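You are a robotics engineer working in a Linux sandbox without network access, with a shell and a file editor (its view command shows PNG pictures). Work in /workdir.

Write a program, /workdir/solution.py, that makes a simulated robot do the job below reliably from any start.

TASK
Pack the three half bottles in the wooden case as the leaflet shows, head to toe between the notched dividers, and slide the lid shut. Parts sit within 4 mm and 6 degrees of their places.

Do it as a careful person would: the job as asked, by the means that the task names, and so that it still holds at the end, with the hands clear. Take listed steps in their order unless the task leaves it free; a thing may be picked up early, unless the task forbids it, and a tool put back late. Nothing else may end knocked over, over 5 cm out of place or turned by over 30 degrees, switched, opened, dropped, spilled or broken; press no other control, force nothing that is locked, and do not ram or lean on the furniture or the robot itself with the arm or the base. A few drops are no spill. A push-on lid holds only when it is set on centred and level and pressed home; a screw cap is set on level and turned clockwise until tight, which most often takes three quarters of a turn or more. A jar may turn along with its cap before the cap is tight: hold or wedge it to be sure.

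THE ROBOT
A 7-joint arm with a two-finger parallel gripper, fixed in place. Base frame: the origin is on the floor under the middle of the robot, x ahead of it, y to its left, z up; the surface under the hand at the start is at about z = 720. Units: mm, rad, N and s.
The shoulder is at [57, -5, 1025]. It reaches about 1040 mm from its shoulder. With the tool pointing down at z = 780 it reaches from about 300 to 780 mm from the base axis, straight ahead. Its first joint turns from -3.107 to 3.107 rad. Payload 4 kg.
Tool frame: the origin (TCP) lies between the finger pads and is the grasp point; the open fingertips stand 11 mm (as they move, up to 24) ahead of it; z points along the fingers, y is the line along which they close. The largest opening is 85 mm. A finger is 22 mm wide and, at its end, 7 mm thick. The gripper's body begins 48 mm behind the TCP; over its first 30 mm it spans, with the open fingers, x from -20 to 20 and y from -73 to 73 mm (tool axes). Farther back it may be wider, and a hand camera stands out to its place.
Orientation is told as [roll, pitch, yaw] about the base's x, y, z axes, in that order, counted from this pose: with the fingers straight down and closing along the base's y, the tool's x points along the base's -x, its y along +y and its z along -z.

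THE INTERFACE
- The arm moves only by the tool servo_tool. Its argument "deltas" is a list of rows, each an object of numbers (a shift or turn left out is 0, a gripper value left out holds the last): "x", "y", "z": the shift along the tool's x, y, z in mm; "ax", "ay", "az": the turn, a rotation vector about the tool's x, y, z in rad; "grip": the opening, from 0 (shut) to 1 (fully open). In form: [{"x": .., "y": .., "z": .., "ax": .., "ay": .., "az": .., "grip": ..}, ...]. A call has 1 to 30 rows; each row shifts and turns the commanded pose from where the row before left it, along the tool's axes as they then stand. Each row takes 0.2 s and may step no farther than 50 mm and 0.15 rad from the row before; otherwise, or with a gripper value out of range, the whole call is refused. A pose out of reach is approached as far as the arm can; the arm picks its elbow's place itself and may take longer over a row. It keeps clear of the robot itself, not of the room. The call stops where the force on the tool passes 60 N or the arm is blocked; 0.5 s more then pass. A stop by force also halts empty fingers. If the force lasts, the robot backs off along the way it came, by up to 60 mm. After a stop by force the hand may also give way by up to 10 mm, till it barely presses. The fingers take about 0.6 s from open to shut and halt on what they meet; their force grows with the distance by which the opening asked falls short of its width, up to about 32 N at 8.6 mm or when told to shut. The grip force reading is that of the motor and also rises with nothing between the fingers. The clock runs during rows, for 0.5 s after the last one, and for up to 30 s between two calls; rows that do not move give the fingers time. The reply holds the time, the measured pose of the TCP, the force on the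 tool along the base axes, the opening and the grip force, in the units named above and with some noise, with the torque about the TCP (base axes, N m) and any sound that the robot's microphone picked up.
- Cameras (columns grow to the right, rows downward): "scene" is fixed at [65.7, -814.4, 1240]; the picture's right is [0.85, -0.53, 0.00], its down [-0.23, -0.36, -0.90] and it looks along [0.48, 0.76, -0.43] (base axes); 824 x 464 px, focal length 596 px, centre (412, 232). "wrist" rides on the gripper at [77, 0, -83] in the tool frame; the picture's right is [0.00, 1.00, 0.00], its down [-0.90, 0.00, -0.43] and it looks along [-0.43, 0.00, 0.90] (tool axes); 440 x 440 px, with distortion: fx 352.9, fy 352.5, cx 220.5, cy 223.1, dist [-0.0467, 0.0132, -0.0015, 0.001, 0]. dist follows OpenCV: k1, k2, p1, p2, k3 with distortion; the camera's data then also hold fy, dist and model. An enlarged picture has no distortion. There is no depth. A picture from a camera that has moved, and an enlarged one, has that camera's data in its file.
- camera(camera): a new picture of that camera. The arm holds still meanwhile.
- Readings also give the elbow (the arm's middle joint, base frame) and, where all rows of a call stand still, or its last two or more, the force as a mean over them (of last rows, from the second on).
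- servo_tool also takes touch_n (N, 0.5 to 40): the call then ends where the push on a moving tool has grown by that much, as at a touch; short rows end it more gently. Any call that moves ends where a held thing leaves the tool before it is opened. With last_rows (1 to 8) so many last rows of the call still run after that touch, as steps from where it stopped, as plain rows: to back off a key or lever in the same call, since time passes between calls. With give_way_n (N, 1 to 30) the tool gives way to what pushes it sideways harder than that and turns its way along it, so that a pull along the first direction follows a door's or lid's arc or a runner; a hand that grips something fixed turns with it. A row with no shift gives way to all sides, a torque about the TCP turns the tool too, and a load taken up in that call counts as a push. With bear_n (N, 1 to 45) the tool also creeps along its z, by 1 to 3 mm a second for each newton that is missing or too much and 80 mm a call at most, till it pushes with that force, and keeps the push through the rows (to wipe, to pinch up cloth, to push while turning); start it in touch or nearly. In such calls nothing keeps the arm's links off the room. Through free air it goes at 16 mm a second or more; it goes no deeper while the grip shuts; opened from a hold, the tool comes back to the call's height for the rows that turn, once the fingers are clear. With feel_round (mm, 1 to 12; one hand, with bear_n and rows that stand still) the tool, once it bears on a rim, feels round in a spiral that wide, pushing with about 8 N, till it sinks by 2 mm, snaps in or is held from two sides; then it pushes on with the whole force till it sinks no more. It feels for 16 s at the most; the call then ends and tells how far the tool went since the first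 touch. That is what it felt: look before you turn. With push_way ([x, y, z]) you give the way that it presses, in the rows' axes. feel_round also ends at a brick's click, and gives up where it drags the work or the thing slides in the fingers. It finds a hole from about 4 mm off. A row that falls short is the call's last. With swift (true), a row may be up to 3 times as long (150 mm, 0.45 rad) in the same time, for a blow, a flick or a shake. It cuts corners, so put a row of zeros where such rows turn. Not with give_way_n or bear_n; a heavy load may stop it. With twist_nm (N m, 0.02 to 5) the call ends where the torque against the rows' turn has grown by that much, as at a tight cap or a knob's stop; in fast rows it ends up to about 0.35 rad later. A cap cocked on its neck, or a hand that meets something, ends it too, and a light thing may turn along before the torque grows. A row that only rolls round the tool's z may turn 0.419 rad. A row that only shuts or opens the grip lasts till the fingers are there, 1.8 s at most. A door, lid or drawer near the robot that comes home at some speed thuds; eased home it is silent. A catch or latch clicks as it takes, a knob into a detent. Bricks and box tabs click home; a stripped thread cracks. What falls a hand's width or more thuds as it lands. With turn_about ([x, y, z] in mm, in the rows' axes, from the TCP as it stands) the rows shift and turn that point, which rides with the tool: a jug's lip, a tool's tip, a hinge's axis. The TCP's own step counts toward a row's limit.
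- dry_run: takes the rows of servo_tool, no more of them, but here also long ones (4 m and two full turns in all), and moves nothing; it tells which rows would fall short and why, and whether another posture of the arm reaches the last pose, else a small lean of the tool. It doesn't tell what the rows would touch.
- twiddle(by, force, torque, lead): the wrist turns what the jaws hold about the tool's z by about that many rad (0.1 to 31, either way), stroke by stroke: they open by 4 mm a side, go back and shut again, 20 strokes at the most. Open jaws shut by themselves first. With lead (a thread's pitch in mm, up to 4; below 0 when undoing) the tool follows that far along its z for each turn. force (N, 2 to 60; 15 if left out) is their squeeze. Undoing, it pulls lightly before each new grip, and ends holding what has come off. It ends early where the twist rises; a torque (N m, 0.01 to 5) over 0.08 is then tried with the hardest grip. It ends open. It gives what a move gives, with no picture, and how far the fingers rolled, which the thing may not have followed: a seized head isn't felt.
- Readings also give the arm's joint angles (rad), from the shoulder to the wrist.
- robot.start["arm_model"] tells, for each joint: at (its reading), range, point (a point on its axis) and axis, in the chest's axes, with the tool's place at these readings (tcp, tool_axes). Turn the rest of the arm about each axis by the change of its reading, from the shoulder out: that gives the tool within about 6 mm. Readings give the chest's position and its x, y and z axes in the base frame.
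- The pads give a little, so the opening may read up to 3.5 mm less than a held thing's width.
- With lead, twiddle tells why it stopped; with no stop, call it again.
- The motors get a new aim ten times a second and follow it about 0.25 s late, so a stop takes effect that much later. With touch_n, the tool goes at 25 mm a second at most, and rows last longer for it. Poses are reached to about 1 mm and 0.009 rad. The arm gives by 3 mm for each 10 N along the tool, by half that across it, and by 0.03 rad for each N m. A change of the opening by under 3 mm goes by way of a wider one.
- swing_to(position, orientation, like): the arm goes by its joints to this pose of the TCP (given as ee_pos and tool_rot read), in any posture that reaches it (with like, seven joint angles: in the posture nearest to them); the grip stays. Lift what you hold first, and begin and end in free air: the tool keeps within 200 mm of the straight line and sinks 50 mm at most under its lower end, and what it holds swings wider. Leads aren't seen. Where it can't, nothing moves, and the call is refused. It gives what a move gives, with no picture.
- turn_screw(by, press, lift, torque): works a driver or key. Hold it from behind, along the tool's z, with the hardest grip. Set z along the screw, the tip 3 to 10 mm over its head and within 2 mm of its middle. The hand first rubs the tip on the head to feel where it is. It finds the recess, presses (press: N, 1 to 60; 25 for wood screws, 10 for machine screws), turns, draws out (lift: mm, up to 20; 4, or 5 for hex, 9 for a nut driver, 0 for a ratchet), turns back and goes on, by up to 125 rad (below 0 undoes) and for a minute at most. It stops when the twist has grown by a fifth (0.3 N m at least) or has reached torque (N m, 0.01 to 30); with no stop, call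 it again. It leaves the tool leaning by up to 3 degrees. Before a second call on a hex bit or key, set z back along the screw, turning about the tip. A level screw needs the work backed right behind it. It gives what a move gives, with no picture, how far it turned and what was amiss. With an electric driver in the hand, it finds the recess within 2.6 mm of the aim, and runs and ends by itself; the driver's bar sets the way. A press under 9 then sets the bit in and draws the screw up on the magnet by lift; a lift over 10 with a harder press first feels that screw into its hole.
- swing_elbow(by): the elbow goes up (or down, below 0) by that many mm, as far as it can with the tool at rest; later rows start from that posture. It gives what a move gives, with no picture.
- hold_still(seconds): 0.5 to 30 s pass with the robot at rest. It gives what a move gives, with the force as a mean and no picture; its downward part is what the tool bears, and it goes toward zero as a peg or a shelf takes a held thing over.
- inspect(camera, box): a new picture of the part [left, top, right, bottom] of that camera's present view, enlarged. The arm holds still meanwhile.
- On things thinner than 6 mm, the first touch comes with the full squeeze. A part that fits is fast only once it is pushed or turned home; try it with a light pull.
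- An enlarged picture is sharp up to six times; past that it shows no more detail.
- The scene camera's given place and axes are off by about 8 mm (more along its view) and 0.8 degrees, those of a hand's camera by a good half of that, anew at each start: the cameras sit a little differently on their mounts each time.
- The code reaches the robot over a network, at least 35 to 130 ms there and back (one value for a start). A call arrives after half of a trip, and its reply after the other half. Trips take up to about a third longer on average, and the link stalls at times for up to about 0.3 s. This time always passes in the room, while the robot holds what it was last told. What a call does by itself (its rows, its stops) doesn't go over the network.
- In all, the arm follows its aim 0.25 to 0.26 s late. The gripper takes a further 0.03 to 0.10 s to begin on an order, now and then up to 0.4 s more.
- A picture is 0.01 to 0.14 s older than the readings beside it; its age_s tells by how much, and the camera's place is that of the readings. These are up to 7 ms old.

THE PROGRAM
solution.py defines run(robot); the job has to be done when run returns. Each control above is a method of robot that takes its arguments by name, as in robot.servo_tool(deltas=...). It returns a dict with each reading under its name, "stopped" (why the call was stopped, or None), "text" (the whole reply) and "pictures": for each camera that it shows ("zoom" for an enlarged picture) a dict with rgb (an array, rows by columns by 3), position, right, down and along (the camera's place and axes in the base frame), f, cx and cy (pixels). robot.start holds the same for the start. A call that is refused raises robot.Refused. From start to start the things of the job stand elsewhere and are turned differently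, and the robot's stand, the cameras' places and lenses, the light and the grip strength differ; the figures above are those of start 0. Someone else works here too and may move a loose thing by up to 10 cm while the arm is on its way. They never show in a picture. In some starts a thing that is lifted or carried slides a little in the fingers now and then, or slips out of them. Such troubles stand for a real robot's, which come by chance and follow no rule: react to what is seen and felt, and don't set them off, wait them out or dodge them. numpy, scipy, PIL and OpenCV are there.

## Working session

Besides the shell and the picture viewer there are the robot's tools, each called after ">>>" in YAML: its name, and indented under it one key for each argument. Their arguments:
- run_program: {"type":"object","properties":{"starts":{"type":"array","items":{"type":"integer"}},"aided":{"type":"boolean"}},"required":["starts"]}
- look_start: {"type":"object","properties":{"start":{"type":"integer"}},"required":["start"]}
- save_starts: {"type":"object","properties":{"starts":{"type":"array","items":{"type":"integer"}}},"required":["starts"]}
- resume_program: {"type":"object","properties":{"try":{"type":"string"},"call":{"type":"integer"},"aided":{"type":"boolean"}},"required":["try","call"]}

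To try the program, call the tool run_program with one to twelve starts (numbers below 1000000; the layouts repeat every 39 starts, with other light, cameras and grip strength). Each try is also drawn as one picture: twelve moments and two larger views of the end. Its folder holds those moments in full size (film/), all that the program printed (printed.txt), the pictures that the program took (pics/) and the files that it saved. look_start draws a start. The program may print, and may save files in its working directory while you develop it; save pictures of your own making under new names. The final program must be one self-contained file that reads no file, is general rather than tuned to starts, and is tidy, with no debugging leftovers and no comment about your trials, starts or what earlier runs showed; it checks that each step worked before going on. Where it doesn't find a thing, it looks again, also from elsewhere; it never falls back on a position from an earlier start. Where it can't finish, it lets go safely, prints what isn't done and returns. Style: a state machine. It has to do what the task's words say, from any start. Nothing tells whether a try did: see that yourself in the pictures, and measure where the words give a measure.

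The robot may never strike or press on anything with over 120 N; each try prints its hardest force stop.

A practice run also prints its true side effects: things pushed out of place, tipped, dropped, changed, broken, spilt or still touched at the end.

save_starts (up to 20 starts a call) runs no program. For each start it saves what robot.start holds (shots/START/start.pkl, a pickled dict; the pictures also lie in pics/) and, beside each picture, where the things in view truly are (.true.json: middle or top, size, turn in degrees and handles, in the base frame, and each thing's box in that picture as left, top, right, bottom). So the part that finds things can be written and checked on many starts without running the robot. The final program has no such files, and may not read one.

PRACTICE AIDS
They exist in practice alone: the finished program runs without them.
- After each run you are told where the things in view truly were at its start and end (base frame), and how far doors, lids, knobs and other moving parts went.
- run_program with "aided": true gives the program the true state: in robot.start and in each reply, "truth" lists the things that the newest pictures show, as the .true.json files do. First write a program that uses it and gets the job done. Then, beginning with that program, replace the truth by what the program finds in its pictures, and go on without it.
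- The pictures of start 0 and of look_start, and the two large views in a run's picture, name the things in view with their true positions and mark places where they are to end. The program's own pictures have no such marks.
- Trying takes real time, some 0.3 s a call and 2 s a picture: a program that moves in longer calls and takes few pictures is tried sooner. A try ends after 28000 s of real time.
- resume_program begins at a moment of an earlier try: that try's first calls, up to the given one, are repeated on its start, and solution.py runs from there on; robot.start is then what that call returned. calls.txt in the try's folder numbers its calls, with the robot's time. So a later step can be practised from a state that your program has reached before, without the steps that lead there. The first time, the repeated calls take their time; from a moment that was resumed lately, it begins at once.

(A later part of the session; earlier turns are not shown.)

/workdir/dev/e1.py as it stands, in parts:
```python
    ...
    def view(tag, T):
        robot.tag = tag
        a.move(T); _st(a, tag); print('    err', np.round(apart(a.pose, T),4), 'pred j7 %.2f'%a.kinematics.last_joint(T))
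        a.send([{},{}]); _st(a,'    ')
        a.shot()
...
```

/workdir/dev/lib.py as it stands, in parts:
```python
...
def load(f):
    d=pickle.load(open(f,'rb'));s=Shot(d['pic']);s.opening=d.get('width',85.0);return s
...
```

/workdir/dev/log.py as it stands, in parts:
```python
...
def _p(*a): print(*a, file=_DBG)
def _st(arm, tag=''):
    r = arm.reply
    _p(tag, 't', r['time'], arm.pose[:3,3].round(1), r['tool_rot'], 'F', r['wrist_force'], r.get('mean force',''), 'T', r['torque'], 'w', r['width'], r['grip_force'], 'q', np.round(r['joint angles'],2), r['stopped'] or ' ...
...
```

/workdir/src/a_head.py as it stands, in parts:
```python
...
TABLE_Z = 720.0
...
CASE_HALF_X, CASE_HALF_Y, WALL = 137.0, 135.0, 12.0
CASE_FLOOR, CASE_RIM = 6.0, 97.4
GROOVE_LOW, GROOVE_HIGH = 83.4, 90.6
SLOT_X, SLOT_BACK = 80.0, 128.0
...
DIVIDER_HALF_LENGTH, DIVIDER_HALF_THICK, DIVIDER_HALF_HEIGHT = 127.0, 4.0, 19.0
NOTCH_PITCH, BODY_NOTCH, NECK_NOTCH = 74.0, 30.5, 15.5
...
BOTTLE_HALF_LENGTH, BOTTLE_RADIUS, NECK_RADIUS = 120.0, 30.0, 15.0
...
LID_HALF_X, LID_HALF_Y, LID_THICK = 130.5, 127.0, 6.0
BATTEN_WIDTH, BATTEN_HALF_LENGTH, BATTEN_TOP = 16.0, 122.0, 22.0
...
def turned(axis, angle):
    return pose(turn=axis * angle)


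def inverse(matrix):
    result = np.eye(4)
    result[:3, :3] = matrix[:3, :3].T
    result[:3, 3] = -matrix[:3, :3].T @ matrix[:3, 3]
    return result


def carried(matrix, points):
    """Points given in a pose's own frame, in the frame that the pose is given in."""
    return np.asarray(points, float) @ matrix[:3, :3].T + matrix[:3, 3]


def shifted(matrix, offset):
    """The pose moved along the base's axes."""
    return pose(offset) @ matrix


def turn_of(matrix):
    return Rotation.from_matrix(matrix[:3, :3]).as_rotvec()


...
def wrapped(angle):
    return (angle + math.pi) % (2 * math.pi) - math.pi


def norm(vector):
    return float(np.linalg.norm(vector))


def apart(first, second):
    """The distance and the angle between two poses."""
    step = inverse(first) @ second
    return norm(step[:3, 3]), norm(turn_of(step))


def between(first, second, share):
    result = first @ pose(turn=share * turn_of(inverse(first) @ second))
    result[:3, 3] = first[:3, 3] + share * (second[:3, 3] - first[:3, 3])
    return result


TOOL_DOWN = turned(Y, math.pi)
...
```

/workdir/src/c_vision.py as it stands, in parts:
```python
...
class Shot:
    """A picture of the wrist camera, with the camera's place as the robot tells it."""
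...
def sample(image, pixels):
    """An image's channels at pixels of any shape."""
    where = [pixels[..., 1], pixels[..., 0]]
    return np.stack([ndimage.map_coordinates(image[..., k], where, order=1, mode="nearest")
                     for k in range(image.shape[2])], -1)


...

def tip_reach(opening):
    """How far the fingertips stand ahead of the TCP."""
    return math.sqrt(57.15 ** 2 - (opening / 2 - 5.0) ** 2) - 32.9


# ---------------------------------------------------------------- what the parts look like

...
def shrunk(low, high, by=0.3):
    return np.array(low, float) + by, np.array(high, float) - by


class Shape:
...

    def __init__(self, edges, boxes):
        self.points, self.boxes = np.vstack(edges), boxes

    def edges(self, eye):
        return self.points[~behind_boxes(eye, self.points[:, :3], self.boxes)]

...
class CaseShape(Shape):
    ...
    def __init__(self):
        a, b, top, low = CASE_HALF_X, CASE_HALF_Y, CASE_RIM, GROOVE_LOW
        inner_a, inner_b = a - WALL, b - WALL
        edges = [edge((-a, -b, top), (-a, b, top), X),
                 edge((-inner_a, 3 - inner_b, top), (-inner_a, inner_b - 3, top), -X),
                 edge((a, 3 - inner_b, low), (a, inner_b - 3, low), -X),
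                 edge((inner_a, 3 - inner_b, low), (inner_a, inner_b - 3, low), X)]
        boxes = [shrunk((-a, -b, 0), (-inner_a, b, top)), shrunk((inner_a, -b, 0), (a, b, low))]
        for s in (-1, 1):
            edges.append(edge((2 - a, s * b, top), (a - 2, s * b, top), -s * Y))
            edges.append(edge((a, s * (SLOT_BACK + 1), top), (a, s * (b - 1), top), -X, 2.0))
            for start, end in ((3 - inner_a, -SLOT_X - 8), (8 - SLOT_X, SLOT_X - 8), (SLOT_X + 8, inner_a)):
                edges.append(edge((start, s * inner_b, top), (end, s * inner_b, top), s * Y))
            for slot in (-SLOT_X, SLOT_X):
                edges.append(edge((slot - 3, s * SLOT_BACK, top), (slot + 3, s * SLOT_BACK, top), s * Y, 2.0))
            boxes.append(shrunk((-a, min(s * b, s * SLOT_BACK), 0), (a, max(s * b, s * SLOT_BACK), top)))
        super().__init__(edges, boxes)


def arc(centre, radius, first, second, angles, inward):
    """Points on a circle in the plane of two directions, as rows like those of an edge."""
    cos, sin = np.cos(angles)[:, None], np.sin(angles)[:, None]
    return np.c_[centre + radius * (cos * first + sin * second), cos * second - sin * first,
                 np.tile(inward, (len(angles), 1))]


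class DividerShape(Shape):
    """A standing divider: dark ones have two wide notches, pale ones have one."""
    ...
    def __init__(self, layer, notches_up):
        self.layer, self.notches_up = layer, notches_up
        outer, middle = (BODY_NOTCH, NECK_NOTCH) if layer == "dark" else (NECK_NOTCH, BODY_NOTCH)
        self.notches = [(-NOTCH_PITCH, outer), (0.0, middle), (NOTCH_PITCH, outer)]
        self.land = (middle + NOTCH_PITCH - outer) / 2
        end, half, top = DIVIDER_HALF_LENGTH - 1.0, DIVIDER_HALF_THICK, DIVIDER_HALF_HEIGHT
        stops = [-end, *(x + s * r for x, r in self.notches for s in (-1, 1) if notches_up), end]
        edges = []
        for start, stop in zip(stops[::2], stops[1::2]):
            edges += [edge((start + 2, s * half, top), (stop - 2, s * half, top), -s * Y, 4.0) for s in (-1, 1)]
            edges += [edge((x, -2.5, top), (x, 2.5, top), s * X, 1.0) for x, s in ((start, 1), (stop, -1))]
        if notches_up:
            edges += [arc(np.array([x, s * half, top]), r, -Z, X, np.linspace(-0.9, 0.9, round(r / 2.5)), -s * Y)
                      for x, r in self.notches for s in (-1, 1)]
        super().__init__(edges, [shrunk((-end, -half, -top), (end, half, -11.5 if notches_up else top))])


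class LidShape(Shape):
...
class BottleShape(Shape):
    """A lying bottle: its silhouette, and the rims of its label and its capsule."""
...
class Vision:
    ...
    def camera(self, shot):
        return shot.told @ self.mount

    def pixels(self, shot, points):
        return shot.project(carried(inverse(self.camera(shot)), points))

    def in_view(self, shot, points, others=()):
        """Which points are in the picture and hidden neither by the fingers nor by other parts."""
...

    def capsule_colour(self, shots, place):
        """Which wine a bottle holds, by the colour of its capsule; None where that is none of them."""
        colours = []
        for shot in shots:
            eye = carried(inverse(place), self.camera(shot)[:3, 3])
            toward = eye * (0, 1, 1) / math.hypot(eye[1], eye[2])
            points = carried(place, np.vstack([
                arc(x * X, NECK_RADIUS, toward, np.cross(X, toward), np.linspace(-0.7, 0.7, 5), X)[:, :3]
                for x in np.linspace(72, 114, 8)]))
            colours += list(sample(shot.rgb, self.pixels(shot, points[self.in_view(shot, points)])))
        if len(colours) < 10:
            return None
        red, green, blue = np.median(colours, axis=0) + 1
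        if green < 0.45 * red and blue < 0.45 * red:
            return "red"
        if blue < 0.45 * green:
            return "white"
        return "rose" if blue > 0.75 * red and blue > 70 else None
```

View /tmp/a.png

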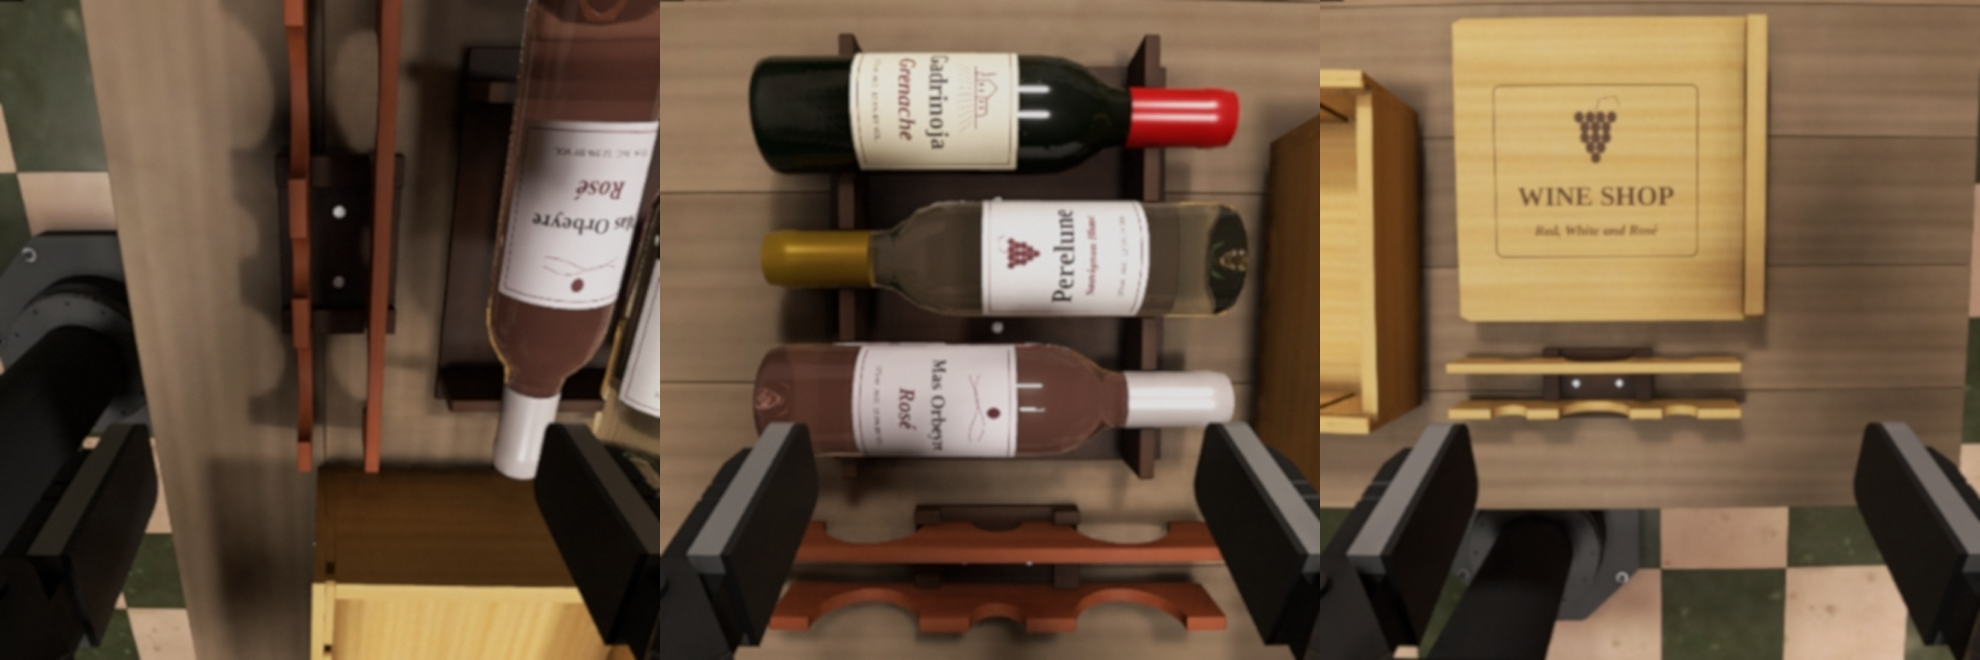

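```bash
cd /workdir; cat > src/b_arm.py <<'E'


# ---------------------------------------------------------------- the arm

class Setback(Exception):
    """A step did not work out."""


def tool_pose(position, heading, lean=(0.0, 0.0, 0.0)):
    """The tool pointing down, turned by a heading, then leaned by a rotation vector in the base's axes."""
    return pose(position, lean) @ turned(Z, heading) @ TOOL_DOWN


def heading_of(tool):
    _, _, z, w = Rotation.from_matrix((tool @ inverse(TOOL_DOWN))[:3, :3]).as_quat()
    return wrapped(2 * math.atan2(z, w))


def backed(tool, distance):
    """The tool drawn back along its own axis."""
    return tool @ pose((0, 0, -distance))


def tip_reach(opening):
    """How far the fingertips stand ahead of the TCP."""
    return math.sqrt(57.15 ** 2 - (opening / 2 - 5.0) ** 2) - 32.9


def hand_points(opening):
    """Points on the outside of the hand, in the tool's frame."""
    half, tip = opening / 2, tip_reach(opening)
    outline = [(0, 0), (7, 0), (14, 6.5), (14, 14), (14, 22), (14, 30), (14, 38), (20, 41), (26, 43.5), (30, 46.5),
               (33, 50)]
    outline = [(half + out, tip - back) for out, back in outline]
    outline += list(np.linspace(outline[-1], (72 - (85 - opening) / 10, -68), 9))
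    points = [(x, s * y, z) for y, z in outline for s in (-1, 1) for x in (-11, 0, 11)]
    points += [(x, y, -80) for x in (-55, -30, 30, 65, 100) for y in (-30, 0, 30)]
    points += [(x, y, z) for x, y in ((-48, 0), (48, 0), (0, -48), (0, 48)) for z in (-130, -180, -240, -310)]
    return np.array(points)


class Kinematics:
    """What the arm can reach with its elbow up, from the model that the robot gives at the start."""

    def __init__(self, start):
        model = start["arm_model"]
        points = np.array(model["point"])
        self.shoulder = np.array(start["chest position"]) + points[1] @ np.array(start["chest axes"])
        self.upper_arm, self.forearm = norm(points[3] - points[1]), norm(points[5] - points[3])
        self.hand = norm(points[5] - model["tcp"])
        self.limits = np.array(model["range"])[:, 1]

    def reach(self, tool):
        """From the shoulder to the wrist."""
        return tool[:3, 3] - self.hand * tool[:3, 2] - self.shoulder

    def azimuth(self, tool):
        x, y, _ = self.reach(tool)
        return math.atan2(y, x)

    def angles(self, tool):
        """The bend of the elbow, the bend of the wrist and the roll of the last joint."""
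        reach, upper, fore = self.reach(tool), self.upper_arm, self.forearm
        span = norm(reach)
        ahead = reach / span
        up = (Z - ahead[2] * ahead) / math.hypot(ahead[0], ahead[1])
        elbow = math.acos(min(1, max(-1, (span ** 2 - upper ** 2 - fore ** 2) / (2 * upper * fore))))
        droop = math.atan2(upper * math.sin(elbow), fore + upper * math.cos(elbow))
        x, y, z = (ahead * math.cos(droop) - up * math.sin(droop)) @ tool[:3, :3]
        return elbow, math.atan2(math.hypot(x, y), z), math.atan2(y, x)

    def margin(self, tool):
        """How far, in rad, the arm keeps from its limits and from its stretched postures."""
        elbow, wrist, roll = self.angles(tool)
        return min(elbow - 0.25, self.limits[3] - 0.05 - elbow, wrist - 0.2, self.limits[5] - 0.1 - wrist,
                   self.limits[6] - 0.4 - abs(roll))


class Arm:
    """Moves the tool by poses in the base frame and keeps the latest readings."""

    def __init__(self, robot):
        self.robot = robot
        self.reply = robot.start
        self.kinematics = Kinematics(robot.start)
        self.bias = Shot(robot.start["pictures"]["wrist"]).tool[:3, 3] - robot.start["ee_pos"]

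    @property
    def pose(self):
        result = pose(self.reply["ee_pos"] + self.bias)
        result[:3, :3] = Rotation.from_euler("xyz", self.reply["tool_rot"]).as_matrix()
        return result @ TOOL_DOWN

    @property
    def opening(self):
        return self.reply["width"]

    def path(self, start, goal, step, turn):
        """Poses from start to goal, spinning the way round that the last joint allows."""
        arm = self.kinematics
        spin = wrapped(heading_of(goal) - heading_of(start))
        if apart(start, goal)[0] > 150 or abs(spin) > 0.3:
            wanted = arm.angles(goal)[2] - self.reply["joint angles"][6] + arm.azimuth(goal) - arm.azimuth(start)
            spin += 2 * math.pi * round((wanted - spin) / (2 * math.pi))
        unspun = goal.copy()
        unspun[:3, :3] = (turned(Z, -spin) @ goal)[:3, :3]
        distance, tilt = apart(start, unspun)
        count = max(1, math.ceil(max(distance / step, (abs(spin) + tilt) / turn)))
        speeds = np.r_[0.4, np.ones(count), 0.6, 0.25] if count > 1 and step > 10 else np.ones(count)
        poses = []
        for share in np.cumsum(speeds) / speeds.sum():
            poses.append(between(start, unspun, share))
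            poses[-1][:3, :3] = (turned(Z, share * spin) @ poses[-1])[:3, :3]
        return poses

    @staticmethod
    def rows(start, poses):
        result = []
        for before, after in zip([start, *poses], poses):
            step = inverse(before) @ after
            values = np.r_[step[:3, 3], turn_of(step)]
            result.append(dict(zip(("x", "y", "z", "ax", "ay", "az"), map(float, values))))
        return result

    def send(self, rows, **options):
        """Run rows; tells why they were stopped, or None."""
        for first in range(0, len(rows), 30):
            self.reply = self.robot.servo_tool(deltas=rows[first:first + 30], **options)
            _st(self, '      send')  #DBG
            if self.reply["stopped"]:
                return self.reply["stopped"]
        return None

    def move(self, *goals, step=45.0, turn=0.14):
        """Go through free air by way of the goals, and come to rest."""
        start = self.pose
        poses = [start]
        for goal in goals:
            poses += self.path(poses[-1], goal, step, turn)
        stopped = self.send(self.rows(start, poses[1:]) + [{}, {}])
        distance, angle = apart(self.pose, goals[-1])
        if stopped or distance > 8 or angle > 0.06:
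            raise Setback(f"the arm fell short: {stopped or 'out of reach'}")

    def feel(self, goal, force, step=2.0):
        """Go slowly toward the goal; tells whether something was touched on the way."""
        start = self.pose
        return bool(self.send(self.rows(start, self.path(start, goal, step, 0.02)), touch_n=force))

    def settle(self, goal, points, tolerance=0.4):
        """Correct the pose till points that ride with the tool are where the goal has them."""
        for attempt in range(8):
            miss = np.abs(carried(self.pose, points) - carried(goal, points)).max()
            _p('      settle', attempt, round(miss, 2))  #DBG
            if miss < tolerance * (1 + 0.2 * attempt):
                return
            self.send(self.rows(self.pose, [between(self.pose, goal, 0.7 if attempt else 1.0)]) + [{}])

    def grip(self, opening):
        self.send([{"grip": float(np.clip(opening / 85.0, 0, 1))}, {}])

    def shot(self):
        """A picture of the wrist camera."""
        shot = Shot(self.robot.camera(camera="wrist")["pictures"]["wrist"])
        shot.opening = self.opening
        return shot
E
python3 - <<'E'
import re
s=open('/workdir/src/c_vision.py').read()
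s=s.replace('''def tip_reach(opening):
    """How far the fingertips stand ahead of the TCP."""
    return math.sqrt(57.15 ** 2 - (opening / 2 - 5.0) ** 2) - 32.9


''','')
s=s.replace('''    def __init__(self, edges, boxes):
        self.points, self.boxes = np.vstack(edges), boxes
''','''    def __init__(self, edges, boxes, solids=None):
        self.points, self.boxes, self.solids = np.vstack(edges), boxes, solids or boxes

    def distance(self, points):
        """How far the nearest of the points keeps from the part."""
        return min(np.linalg.norm(points - np.clip(points, low, high), axis=1).min() for low, high in self.solids)
''')
s=s.replace('''        boxes = [shrunk((-a, -b, 0), (-inner_a, b, top)), shrunk((inner_a, -b, 0), (a, b, low))]
''','''        boxes = [shrunk((-a, -b, 0), (-inner_a, b, top)), shrunk((inner_a, -b, 0), (a, b, low))]
        solids = [*boxes, ((-a, -b, 0), (a, b, CASE_FLOOR)), ((-a, -b, 0), (a, -inner_b, top)),
                  ((-a, inner_b, 0), (a, b, top))]
''')
s=s.replace('''(a, max(s * b, s * SLOT_BACK), top)))
        super().__init__(edges, boxes)''','''(a, max(s * b, s * SLOT_BACK), top)))
        super().__init__(edges, boxes, solids)''')
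s=s.replace('''        super().__init__(edges, [shrunk((-end, -half, -top), (end, half, -11.5 if notches_up else top))])
''','''        super().__init__(edges, [shrunk((-end, -half, -top), (end, half, -11.5 if notches_up else top))],
                         [((-end, -half, -top), (end, half, top))])
''')
s=s.replace('''    def edges(self, eye):
        distance = math.hypot(eye[1], eye[2])''','''    def distance(self, points):
        x, radial = points[:, :1], np.hypot(points[:, 1:2], points[:, 2:])
        stations = np.linspace(-BOTTLE_HALF_LENGTH, BOTTLE_HALF_LENGTH, 81)
        return np.hypot(x - stations, np.maximum(radial - np.interp(stations, *self.PROFILE.T), 0)).min()

    def edges(self, eye):
        distance = math.hypot(eye[1], eye[2])''')
i=s.index('    def capsule_colour')
s=s[:i]+'''    def colour(self, shots, place, points):
        """The median colour at points of a part; None where too few of them are in view."""
        points = carried(place, points)
        colours = np.vstack([sample(shot.rgb, self.pixels(shot, points[self.in_view(shot, points)])) for shot in shots])
        return np.median(colours, axis=0) + 1 if len(colours) >= 8 else None
'''
open('/workdir/src/c_vision.py','w').write(s)
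E
cat > src/d_parts.py <<'E'


# ---------------------------------------------------------------- the parts, and how to hold them

class Way:
    """A way to move a part: the tool's pose in the part's frame, the part's pose in the case, and its drawbacks."""

    def __init__(self, grasp, seat, cost):
        self.grasp, self.seat, self.cost = grasp, seat, cost


class Part:
    """A thing to pack. Its pose is where it was last seen, or None."""

    def __init__(self, name, shape, seat):
        self.name, self.shape, self.seat = name, shape, seat
        self.pose = None
        self.packed = False
        self.attempts = 0

    def is_in(self, vision, shots, place):
        """Whether what has this part's shape at a pose has its colour too."""
        return True


class Divider(Part):
    width, opening, release = 8.0, 24.0, 13.0
    rest_height = TABLE_Z + 25.0
    in_hand = (0, 1, 2, 4, 5)
    least_share = 0.7
    GRIP_DEPTH = 8.0

    def __init__(self, wood, lower):
        height = CASE_FLOOR + DIVIDER_HALF_HEIGHT * (1 if lower else 3)
        super().__init__(f"{'lower' if lower else 'upper'} {wood} divider", DividerShape(wood, lower),
                         pose((-SLOT_X if wood == "dark" else SLOT_X, 0, height), math.pi / 2 * Z))
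        self.wood, self.lower = wood, lower
        # Over the floor the hand is too wide for the end wall, so a lower divider slides the last bit by itself.
        self.free_slide = 6.0 if lower else 1.5

    def is_in(self, vision, shots, place):
        colour = vision.colour(shots, place, self.shape.outline()[:, :3] * (1, 0.3, 1))
        return colour is not None and (colour[1] < 0.66 * colour[0]) == (self.wood == "dark")

    def ways(self):
        offset = self.shape.land if self.lower else 48.0
        for heading, spin, pitch in itertools.product((0, math.pi), (0, math.pi), (0, -0.2, 0.2)):
            tips = (-offset * math.cos(heading), 0, DIVIDER_HALF_HEIGHT - self.GRIP_DEPTH)
            yield Way(backed(tool_pose(tips, heading, pitch * Y), tip_reach(self.width)),
                      shifted(self.seat, self.free_slide * Z) @ turned(Z, spin), 4 * abs(pitch))


class Bottle(Part):
    width, opening, release = 60.0, 69.0, 65.0
    rest_height = TABLE_Z + 43.0
    in_hand = (0, 1, 2, 4, 5)
    least_share = 0.55
    BALANCE = -20.0

    def __init__(self, wine, side):
        super().__init__(f"{wine} bottle", BottleShape(),
                         pose((0, side * NOTCH_PITCH, 43.5), (0 if side else math.pi) * Z))
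        self.wine, self.side = wine, side

    def is_in(self, vision, shots, place):
        capsule = np.vstack([arc(x * X, NECK_RADIUS, Z, Y, np.linspace(-0.7, 0.7, 5), X)[:, :3]
                             for x in np.linspace(72, 114, 8)])
        colour = vision.colour(shots, place, capsule)
        if colour is None:
            return False
        red, green, blue = colour
        if green < 0.45 * red and blue < 0.45 * red:
            return self.wine == "red"
        return self.wine == "white" if blue < 0.45 * green else self.wine == "rose" and blue > max(0.75 * red, 70)

    def ways(self):
        """Next to a wall the hand has to lean toward the middle of the case."""
        lean = 0.38 * self.side
        rolls = lean + np.arange(-10, 11) * 0.095
        for heading, roll, pitch, offset in itertools.product(
                (0, math.pi), rolls[np.abs(rolls) < 0.5], np.arange(-4, 5) * 0.1, (0, -15, -28, -34, -38)):
            grasp = pose((self.BALANCE + offset, 0, 0), roll * X) @ tool_pose((0, 0, 0), heading, pitch * Y)
            yield Way(backed(grasp, tip_reach(self.width) - 10.0), self.seat @ turned(X, lean - roll),
                      abs(lean - roll) + 1.5 * abs(pitch) + abs(offset) / 30)


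class Lid(Part):
    width, opening, release = BATTEN_WIDTH, 36.0, 30.0
    rest_height = TABLE_Z + 26.0
    in_hand = (0, 2, 5)
    least_share = 0.7

    def __init__(self):
        super().__init__("lid", LidShape(), pose((WALL - CASE_HALF_X + LID_HALF_X, 0, GROOVE_LOW)))

    def ways(self):
        for heading, lean in itertools.product((-math.pi / 2, math.pi / 2), np.arange(-7, 8) * 0.15):
            tips = (LID_HALF_X - BATTEN_WIDTH / 2, 0, LID_THICK + 1.5 + 11 * abs(math.sin(lean)))
            yield Way(backed(tool_pose(tips, heading, lean * X), tip_reach(self.width)), self.seat, abs(lean))


def parts_in_order():
    """The parts in the leaflet's order; the middle bottle goes in last, as the hand needs its room."""
    return [Divider("dark", True), Divider("pale", True), Bottle("rose", 1), Bottle("red", -1), Bottle("white", 0),
            Divider("dark", False), Divider("pale", False), Lid()]


def clearance(tool, opening, obstacles):
    """How far the hand keeps from the table and from obstacles (pairs of shape and pose) on its way to a pose."""
    points = np.vstack([carried(backed(tool, back), hand_points(opening)) for back in (0, 6, 14, 25, 40)])
    return min([points[:, 2].min() - TABLE_Z,
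                *(shape.distance(carried(inverse(place), points)) for shape, place in obstacles)])
E
cat > dev/p1.py <<'E'
exec(open('/workdir/dev/lib.py').read())
import json,time
K=Kinematics(pickle.load(open('/workdir/shots/2/start.pkl','rb')))
for st in map(int,sys.argv[1:]):
    t=json.load(open(f'/workdir/shots/{st}/pics/000_scene.true.json'))['things']
    P=parts_in_order();C=CaseShape()
    c=[x for x in t if x['name']=='wooden case'][0];case=pose((*c['centre'][:2],720),math.radians(c['yaw'])*Z)
    lid=[x for x in t if 'lid' in x['name']][0]['centre'];x0,y0=lid[0]-207,lid[1]+314
    h=-math.pi/2
    for p,q in zip(P,[(x0,y0+300,h),(x0,y0-300,h),(x0+126,y0+300,h),(x0+274,y0+300,h),(x0+200,y0+300,-h),(x0+40,y0+300,h),(x0+40,y0-300,h),(x0+207,y0-314,h)]):
        p.pose=pose((q[0],q[1],p.rest_height),q[2]*Z)
    print('start',st)
    for p in P:
        t0=time.time();obs=[(C,case)]+[(o.shape,o.pose) for o in P if o is not p]
        ranked=[]
        for w in p.ways():
            pick,put=p.pose@w.grasp,case@w.seat@w.grasp
            poses=[pick,shifted(pick,110*Z),put,shifted(put,(110 if p.name!='lid' else 40)*Z)]
            if p.name=='lid': poses+=[case@pose((275,0,z))@w.seat@w.grasp for z in (0,40)]
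            m=min(K.margin(T) for T in poses)
            if m>0: ranked.append((w.cost+2*max(0,0.3-m),m,w,pick,put))
        ranked.sort(key=lambda r:r[0])
        for cost,m,w,pick,put in ranked:
            c1=clearance(pick,p.opening,obs)
            if c1<2: continue
            c2=clearance(put,p.release,obs)
            if c2<1.0: continue
            print('  %-20s cost %.2f m %.2f cl %.1f %.1f'%(p.name,cost,m,c1,c2),'g',w.grasp[:3,3].round(),'head %.2f %.2f'%(heading_of(pick),heading_of(put)),'z',pick[:3,2].round(2),put[:3,2].round(2),'%.1fs'%(time.time()-t0));break
        else: print('  ',p.name,'NONE',len(ranked))
        p.pose=case@p.seat
E
python3 dev/p1.py 15 2 0 26 12 20
```

```text
start 15
  lower dark divider   cost 0.00 m 0.72 cl 10.0 2.6 g [-30.   0.  35.] head -1.57 3.11 z [ 0. -0. -1.] [-0.  0. -1.] 0.0s
  lower pale divider   cost 0.00 m 0.37 cl 10.0 10.3 g [-44.   0.  35.] head -1.57 3.11 z [ 0. -0. -1.] [-0.  0. -1.] 0.0s
  rose bottle          cost 0.29 m 0.23 cl 3.2 4.6 g [-21.  -3.   8.] head -1.59 -1.62 z [ 0.37 -0.1  -0.92] [ 0.37 -0.11 -0.92] 0.5s
   red bottle NONE 146
  white bottle         cost 1.23 m 0.46 cl 31.5 2.8 g [-54.   1.   8.] head 1.57 1.54 z [ 0.09  0.   -1.  ] [ 0.  0. -1.] 2.8s
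  upper dark divider   cost 0.00 m 0.59 cl 36.4 5.4 g [-48.   0.  35.] head -1.57 3.11 z [ 0. -0. -1.] [-0.  0. -1.] 0.0s
  upper pale divider   cost 0.00 m 0.44 cl 18.2 18.9 g [-48.   0.  35.] head -1.57 3.11 z [ 0. -0. -1.] [-0.  0. -1.] 0.0s
  lid                  cost 0.14 m 0.23 cl 34.9 10.7 g [122.   0.  32.] head -3.14 3.11 z [-0. -0. -1.] [-0.  0. -1.] 0.0s
start 2
  lower dark divider   cost 0.00 m 0.38 cl 10.0 2.6 g [-30.   0.  35.] head -1.57 3.05 z [ 0. -0. -1.] [-0.  0. -1.] 0.0s
  lower pale divider   cost 0.00 m 0.47 cl 10.0 10.3 g [-44.   0.  35.] head -1.57 3.05 z [ 0. -0. -1.] [-0.  0. -1.] 0.0s
  rose bottle          cost 0.00 m 0.31 cl 3.2 5.0 g [-20.  -3.   8.] head -1.57 -1.66 z [ 0.37 -0.   -0.93] [ 0.37 -0.03 -0.93] 0.4s
   red bottle NONE 114
  white bottle         cost 1.12 m 0.50 cl 27.7 1.0 g [-48.   2.   8.] head 1.57 1.48 z [ 0.19  0.   -0.98] [ 0.  0. -1.] 2.0s
  upper dark divider   cost 0.48 m 0.06 cl 36.4 5.4 g [-48.   0.  35.] head -1.57 3.05 z [ 0. -0. -1.] [-0.  0. -1.] 0.0s
  upper pale divider   cost 0.00 m 0.36 cl 18.2 18.9 g [-48.   0.  35.] head -1.57 3.05 z [ 0. -0. -1.] [-0.  0. -1.] 0.0s
  lid                  cost 0.30 m 0.36 cl 34.9 10.6 g [122.  -7.  34.] head -3.14 3.05 z [ 0.3   0.   -0.96] [ 0.29 -0.03 -0.96] 0.0s
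start 0
  lower dark divider   cost 0.00 m 0.49 cl 10.0 2.6 g [-30.   0.  35.] head -1.57 -1.61 z [ 0. -0. -1.] [-0. -0. -1.] 0.0s
  lower pale divider   cost 0.00 m 0.37 cl 10.0 10.3 g [-44.   0.  35.] head -1.57 -1.61 z [ 0. -0. -1.] [-0. -0. -1.] 0.0s
  rose bottle          cost 0.15 m 0.36 cl 3.2 4.6 g [-21.  -3.   8.] head -1.59 3.09 z [ 0.37 -0.1  -0.92] [-0.11 -0.37 -0.92] 0.4s
  red bottle           cost 1.84 m 0.45 cl 2.3 5.0 g [-58.  -2.   8.] head -1.57 3.11 z [ 0.19 -0.   -0.98] [ 0.01  0.37 -0.93] 1.4s
  white bottle         cost 0.93 m 0.41 cl 35.4 1.0 g [-48.  -0.   8.] head -1.57 3.11 z [-0. -0. -1.] [-0.  0. -1.] 1.4s
  upper dark divider   cost 0.00 m 0.58 cl 36.4 5.4 g [-48.   0.  35.] head -1.57 -1.61 z [ 0. -0. -1.] [-0. -0. -1.] 0.0s
  upper pale divider   cost 0.00 m 0.44 cl 18.2 18.9 g [-48.   0.  35.] head -1.57 -1.61 z [ 0. -0. -1.] [-0. -0. -1.] 0.0s
  lid                  cost 1.19 m 0.15 cl 28.5 8.8 g [122. -19.  31.] head 0.00 -1.61 z [ 0.78  0.   -0.62] [-0.03 -0.78 -0.62] 0.1s
start 26
  lower dark divider   cost 0.00 m 0.56 cl 10.0 2.6 g [-30.   0.  35.] head -1.57 3.09 z [ 0. -0. -1.] [-0.  0. -1.] 0.0s
  lower pale divider   cost 0.00 m 0.36 cl 10.0 10.3 g [44. -0. 35.] head 1.57 3.09 z [-0.  0. -1.] [-0.  0. -1.] 0.0s
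  rose bottle          cost 0.00 m 0.40 cl 3.2 5.0 g [-20.  -3.   8.] head -1.57 1.52 z [ 0.37 -0.   -0.93] [-0.37  0.02 -0.93] 0.5s
   red bottle NONE 125
  white bottle         cost 1.13 m 0.52 cl 35.4 2.8 g [-54.   0.   8.] head 1.57 -1.62 z [ 0.  0. -1.] [-0. -0. -1.] 2.6s
  upper dark divider   cost 0.00 m 0.68 cl 36.4 5.4 g [-48.   0.  35.] head -1.57 3.09 z [ 0. -0. -1.] [-0.  0. -1.] 0.0s
  upper pale divider   cost 0.00 m 0.34 cl 18.2 18.9 g [-48.   0.  35.] head -1.57 3.09 z [ 0. -0. -1.] [-0.  0. -1.] 0.0s
  lid                  cost 0.48 m 0.13 cl 34.9 10.7 g [122.   4.  33.] head -3.14 -0.05 z [-0.15 -0.   -0.99] [ 0.15 -0.01 -0.99] 0.0s
start 12
  lower dark divider   cost 0.00 m 0.49 cl 10.0 2.6 g [-30.   0.  35.] head -1.57 -3.14 z [ 0. -0. -1.] [-0.  0. -1.] 0.0s
  lower pale divider   cost 0.00 m 0.34 cl 10.0 10.3 g [44. -0. 35.] head 1.57 -3.14 z [-0.  0. -1.] [-0.  0. -1.] 0.0s
  rose bottle          cost 0.55 m 0.31 cl 4.1 3.1 g [-23.  -4.   7.] head -1.64 -1.63 z [ 0.44 -0.3  -0.85] [ 0.35 -0.3  -0.89] 0.3s
  red bottle           cost 1.74 m 0.34 cl 2.9 5.0 g [-58.  -1.   8.] head -1.57 -1.57 z [ 0.09 -0.   -1.  ] [-0.37 -0.   -0.93] 1.5s
  white bottle         cost 1.13 m 0.41 cl 34.4 2.8 g [-54.   0.   8.] head 1.57 1.57 z [ 0.  0. -1.] [-0.  0. -1.] 2.4s
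  upper dark divider   cost 0.00 m 0.58 cl 36.4 5.4 g [-48.   0.  35.] head -1.57 -3.14 z [ 0. -0. -1.] [-0.  0. -1.] 0.0s
  upper pale divider   cost 0.00 m 0.41 cl 18.2 18.9 g [48. -0. 35.] head 1.57 -3.14 z [-0.  0. -1.] [-0.  0. -1.] 0.0s
  lid                  cost 0.00 m 0.58 cl 34.9 10.7 g [122.   0.  32.] head -3.14 -3.14 z [-0. -0. -1.] [-0. -0. -1.] 0.0s
start 20
  lower dark divider   cost 0.00 m 0.61 cl 10.0 2.6 g [-30.   0.  35.] head -1.57 -3.02 z [ 0. -0. -1.] [-0. -0. -1.] 0.0s
  lower pale divider   cost 0.00 m 0.33 cl 10.0 10.3 g [-44.   0.  35.] head -1.57 -3.02 z [ 0. -0. -1.] [-0. -0. -1.] 0.0s
  rose bottle          cost 0.17 m 0.22 cl 3.2 5.0 g [-20.  -3.   8.] head -1.57 -1.45 z [ 0.37 -0.   -0.93] [ 0.37  0.05 -0.93] 0.3s
   red bottle NONE 88
  white bottle         cost 1.32 m 0.39 cl 27.7 2.8 g [-54.   2.   8.] head 1.57 1.69 z [ 0.19  0.   -0.98] [-0.  0. -1.] 1.4s
  upper dark divider   cost 0.00 m 0.44 cl 36.4 5.4 g [-48.   0.  35.] head -1.57 -3.02 z [ 0. -0. -1.] [-0. -0. -1.] 0.0s
  upper pale divider   cost 0.00 m 0.41 cl 18.2 18.9 g [-48.   0.  35.] head -1.57 -3.02 z [ 0. -0. -1.] [-0. -0. -1.] 0.0s
  lid                  cost 0.00 m 0.44 cl 34.9 10.7 g [122.   0.  32.] head -3.14 -3.02 z [-0. -0. -1.] [-0. -0. -1.] 0.0s
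```

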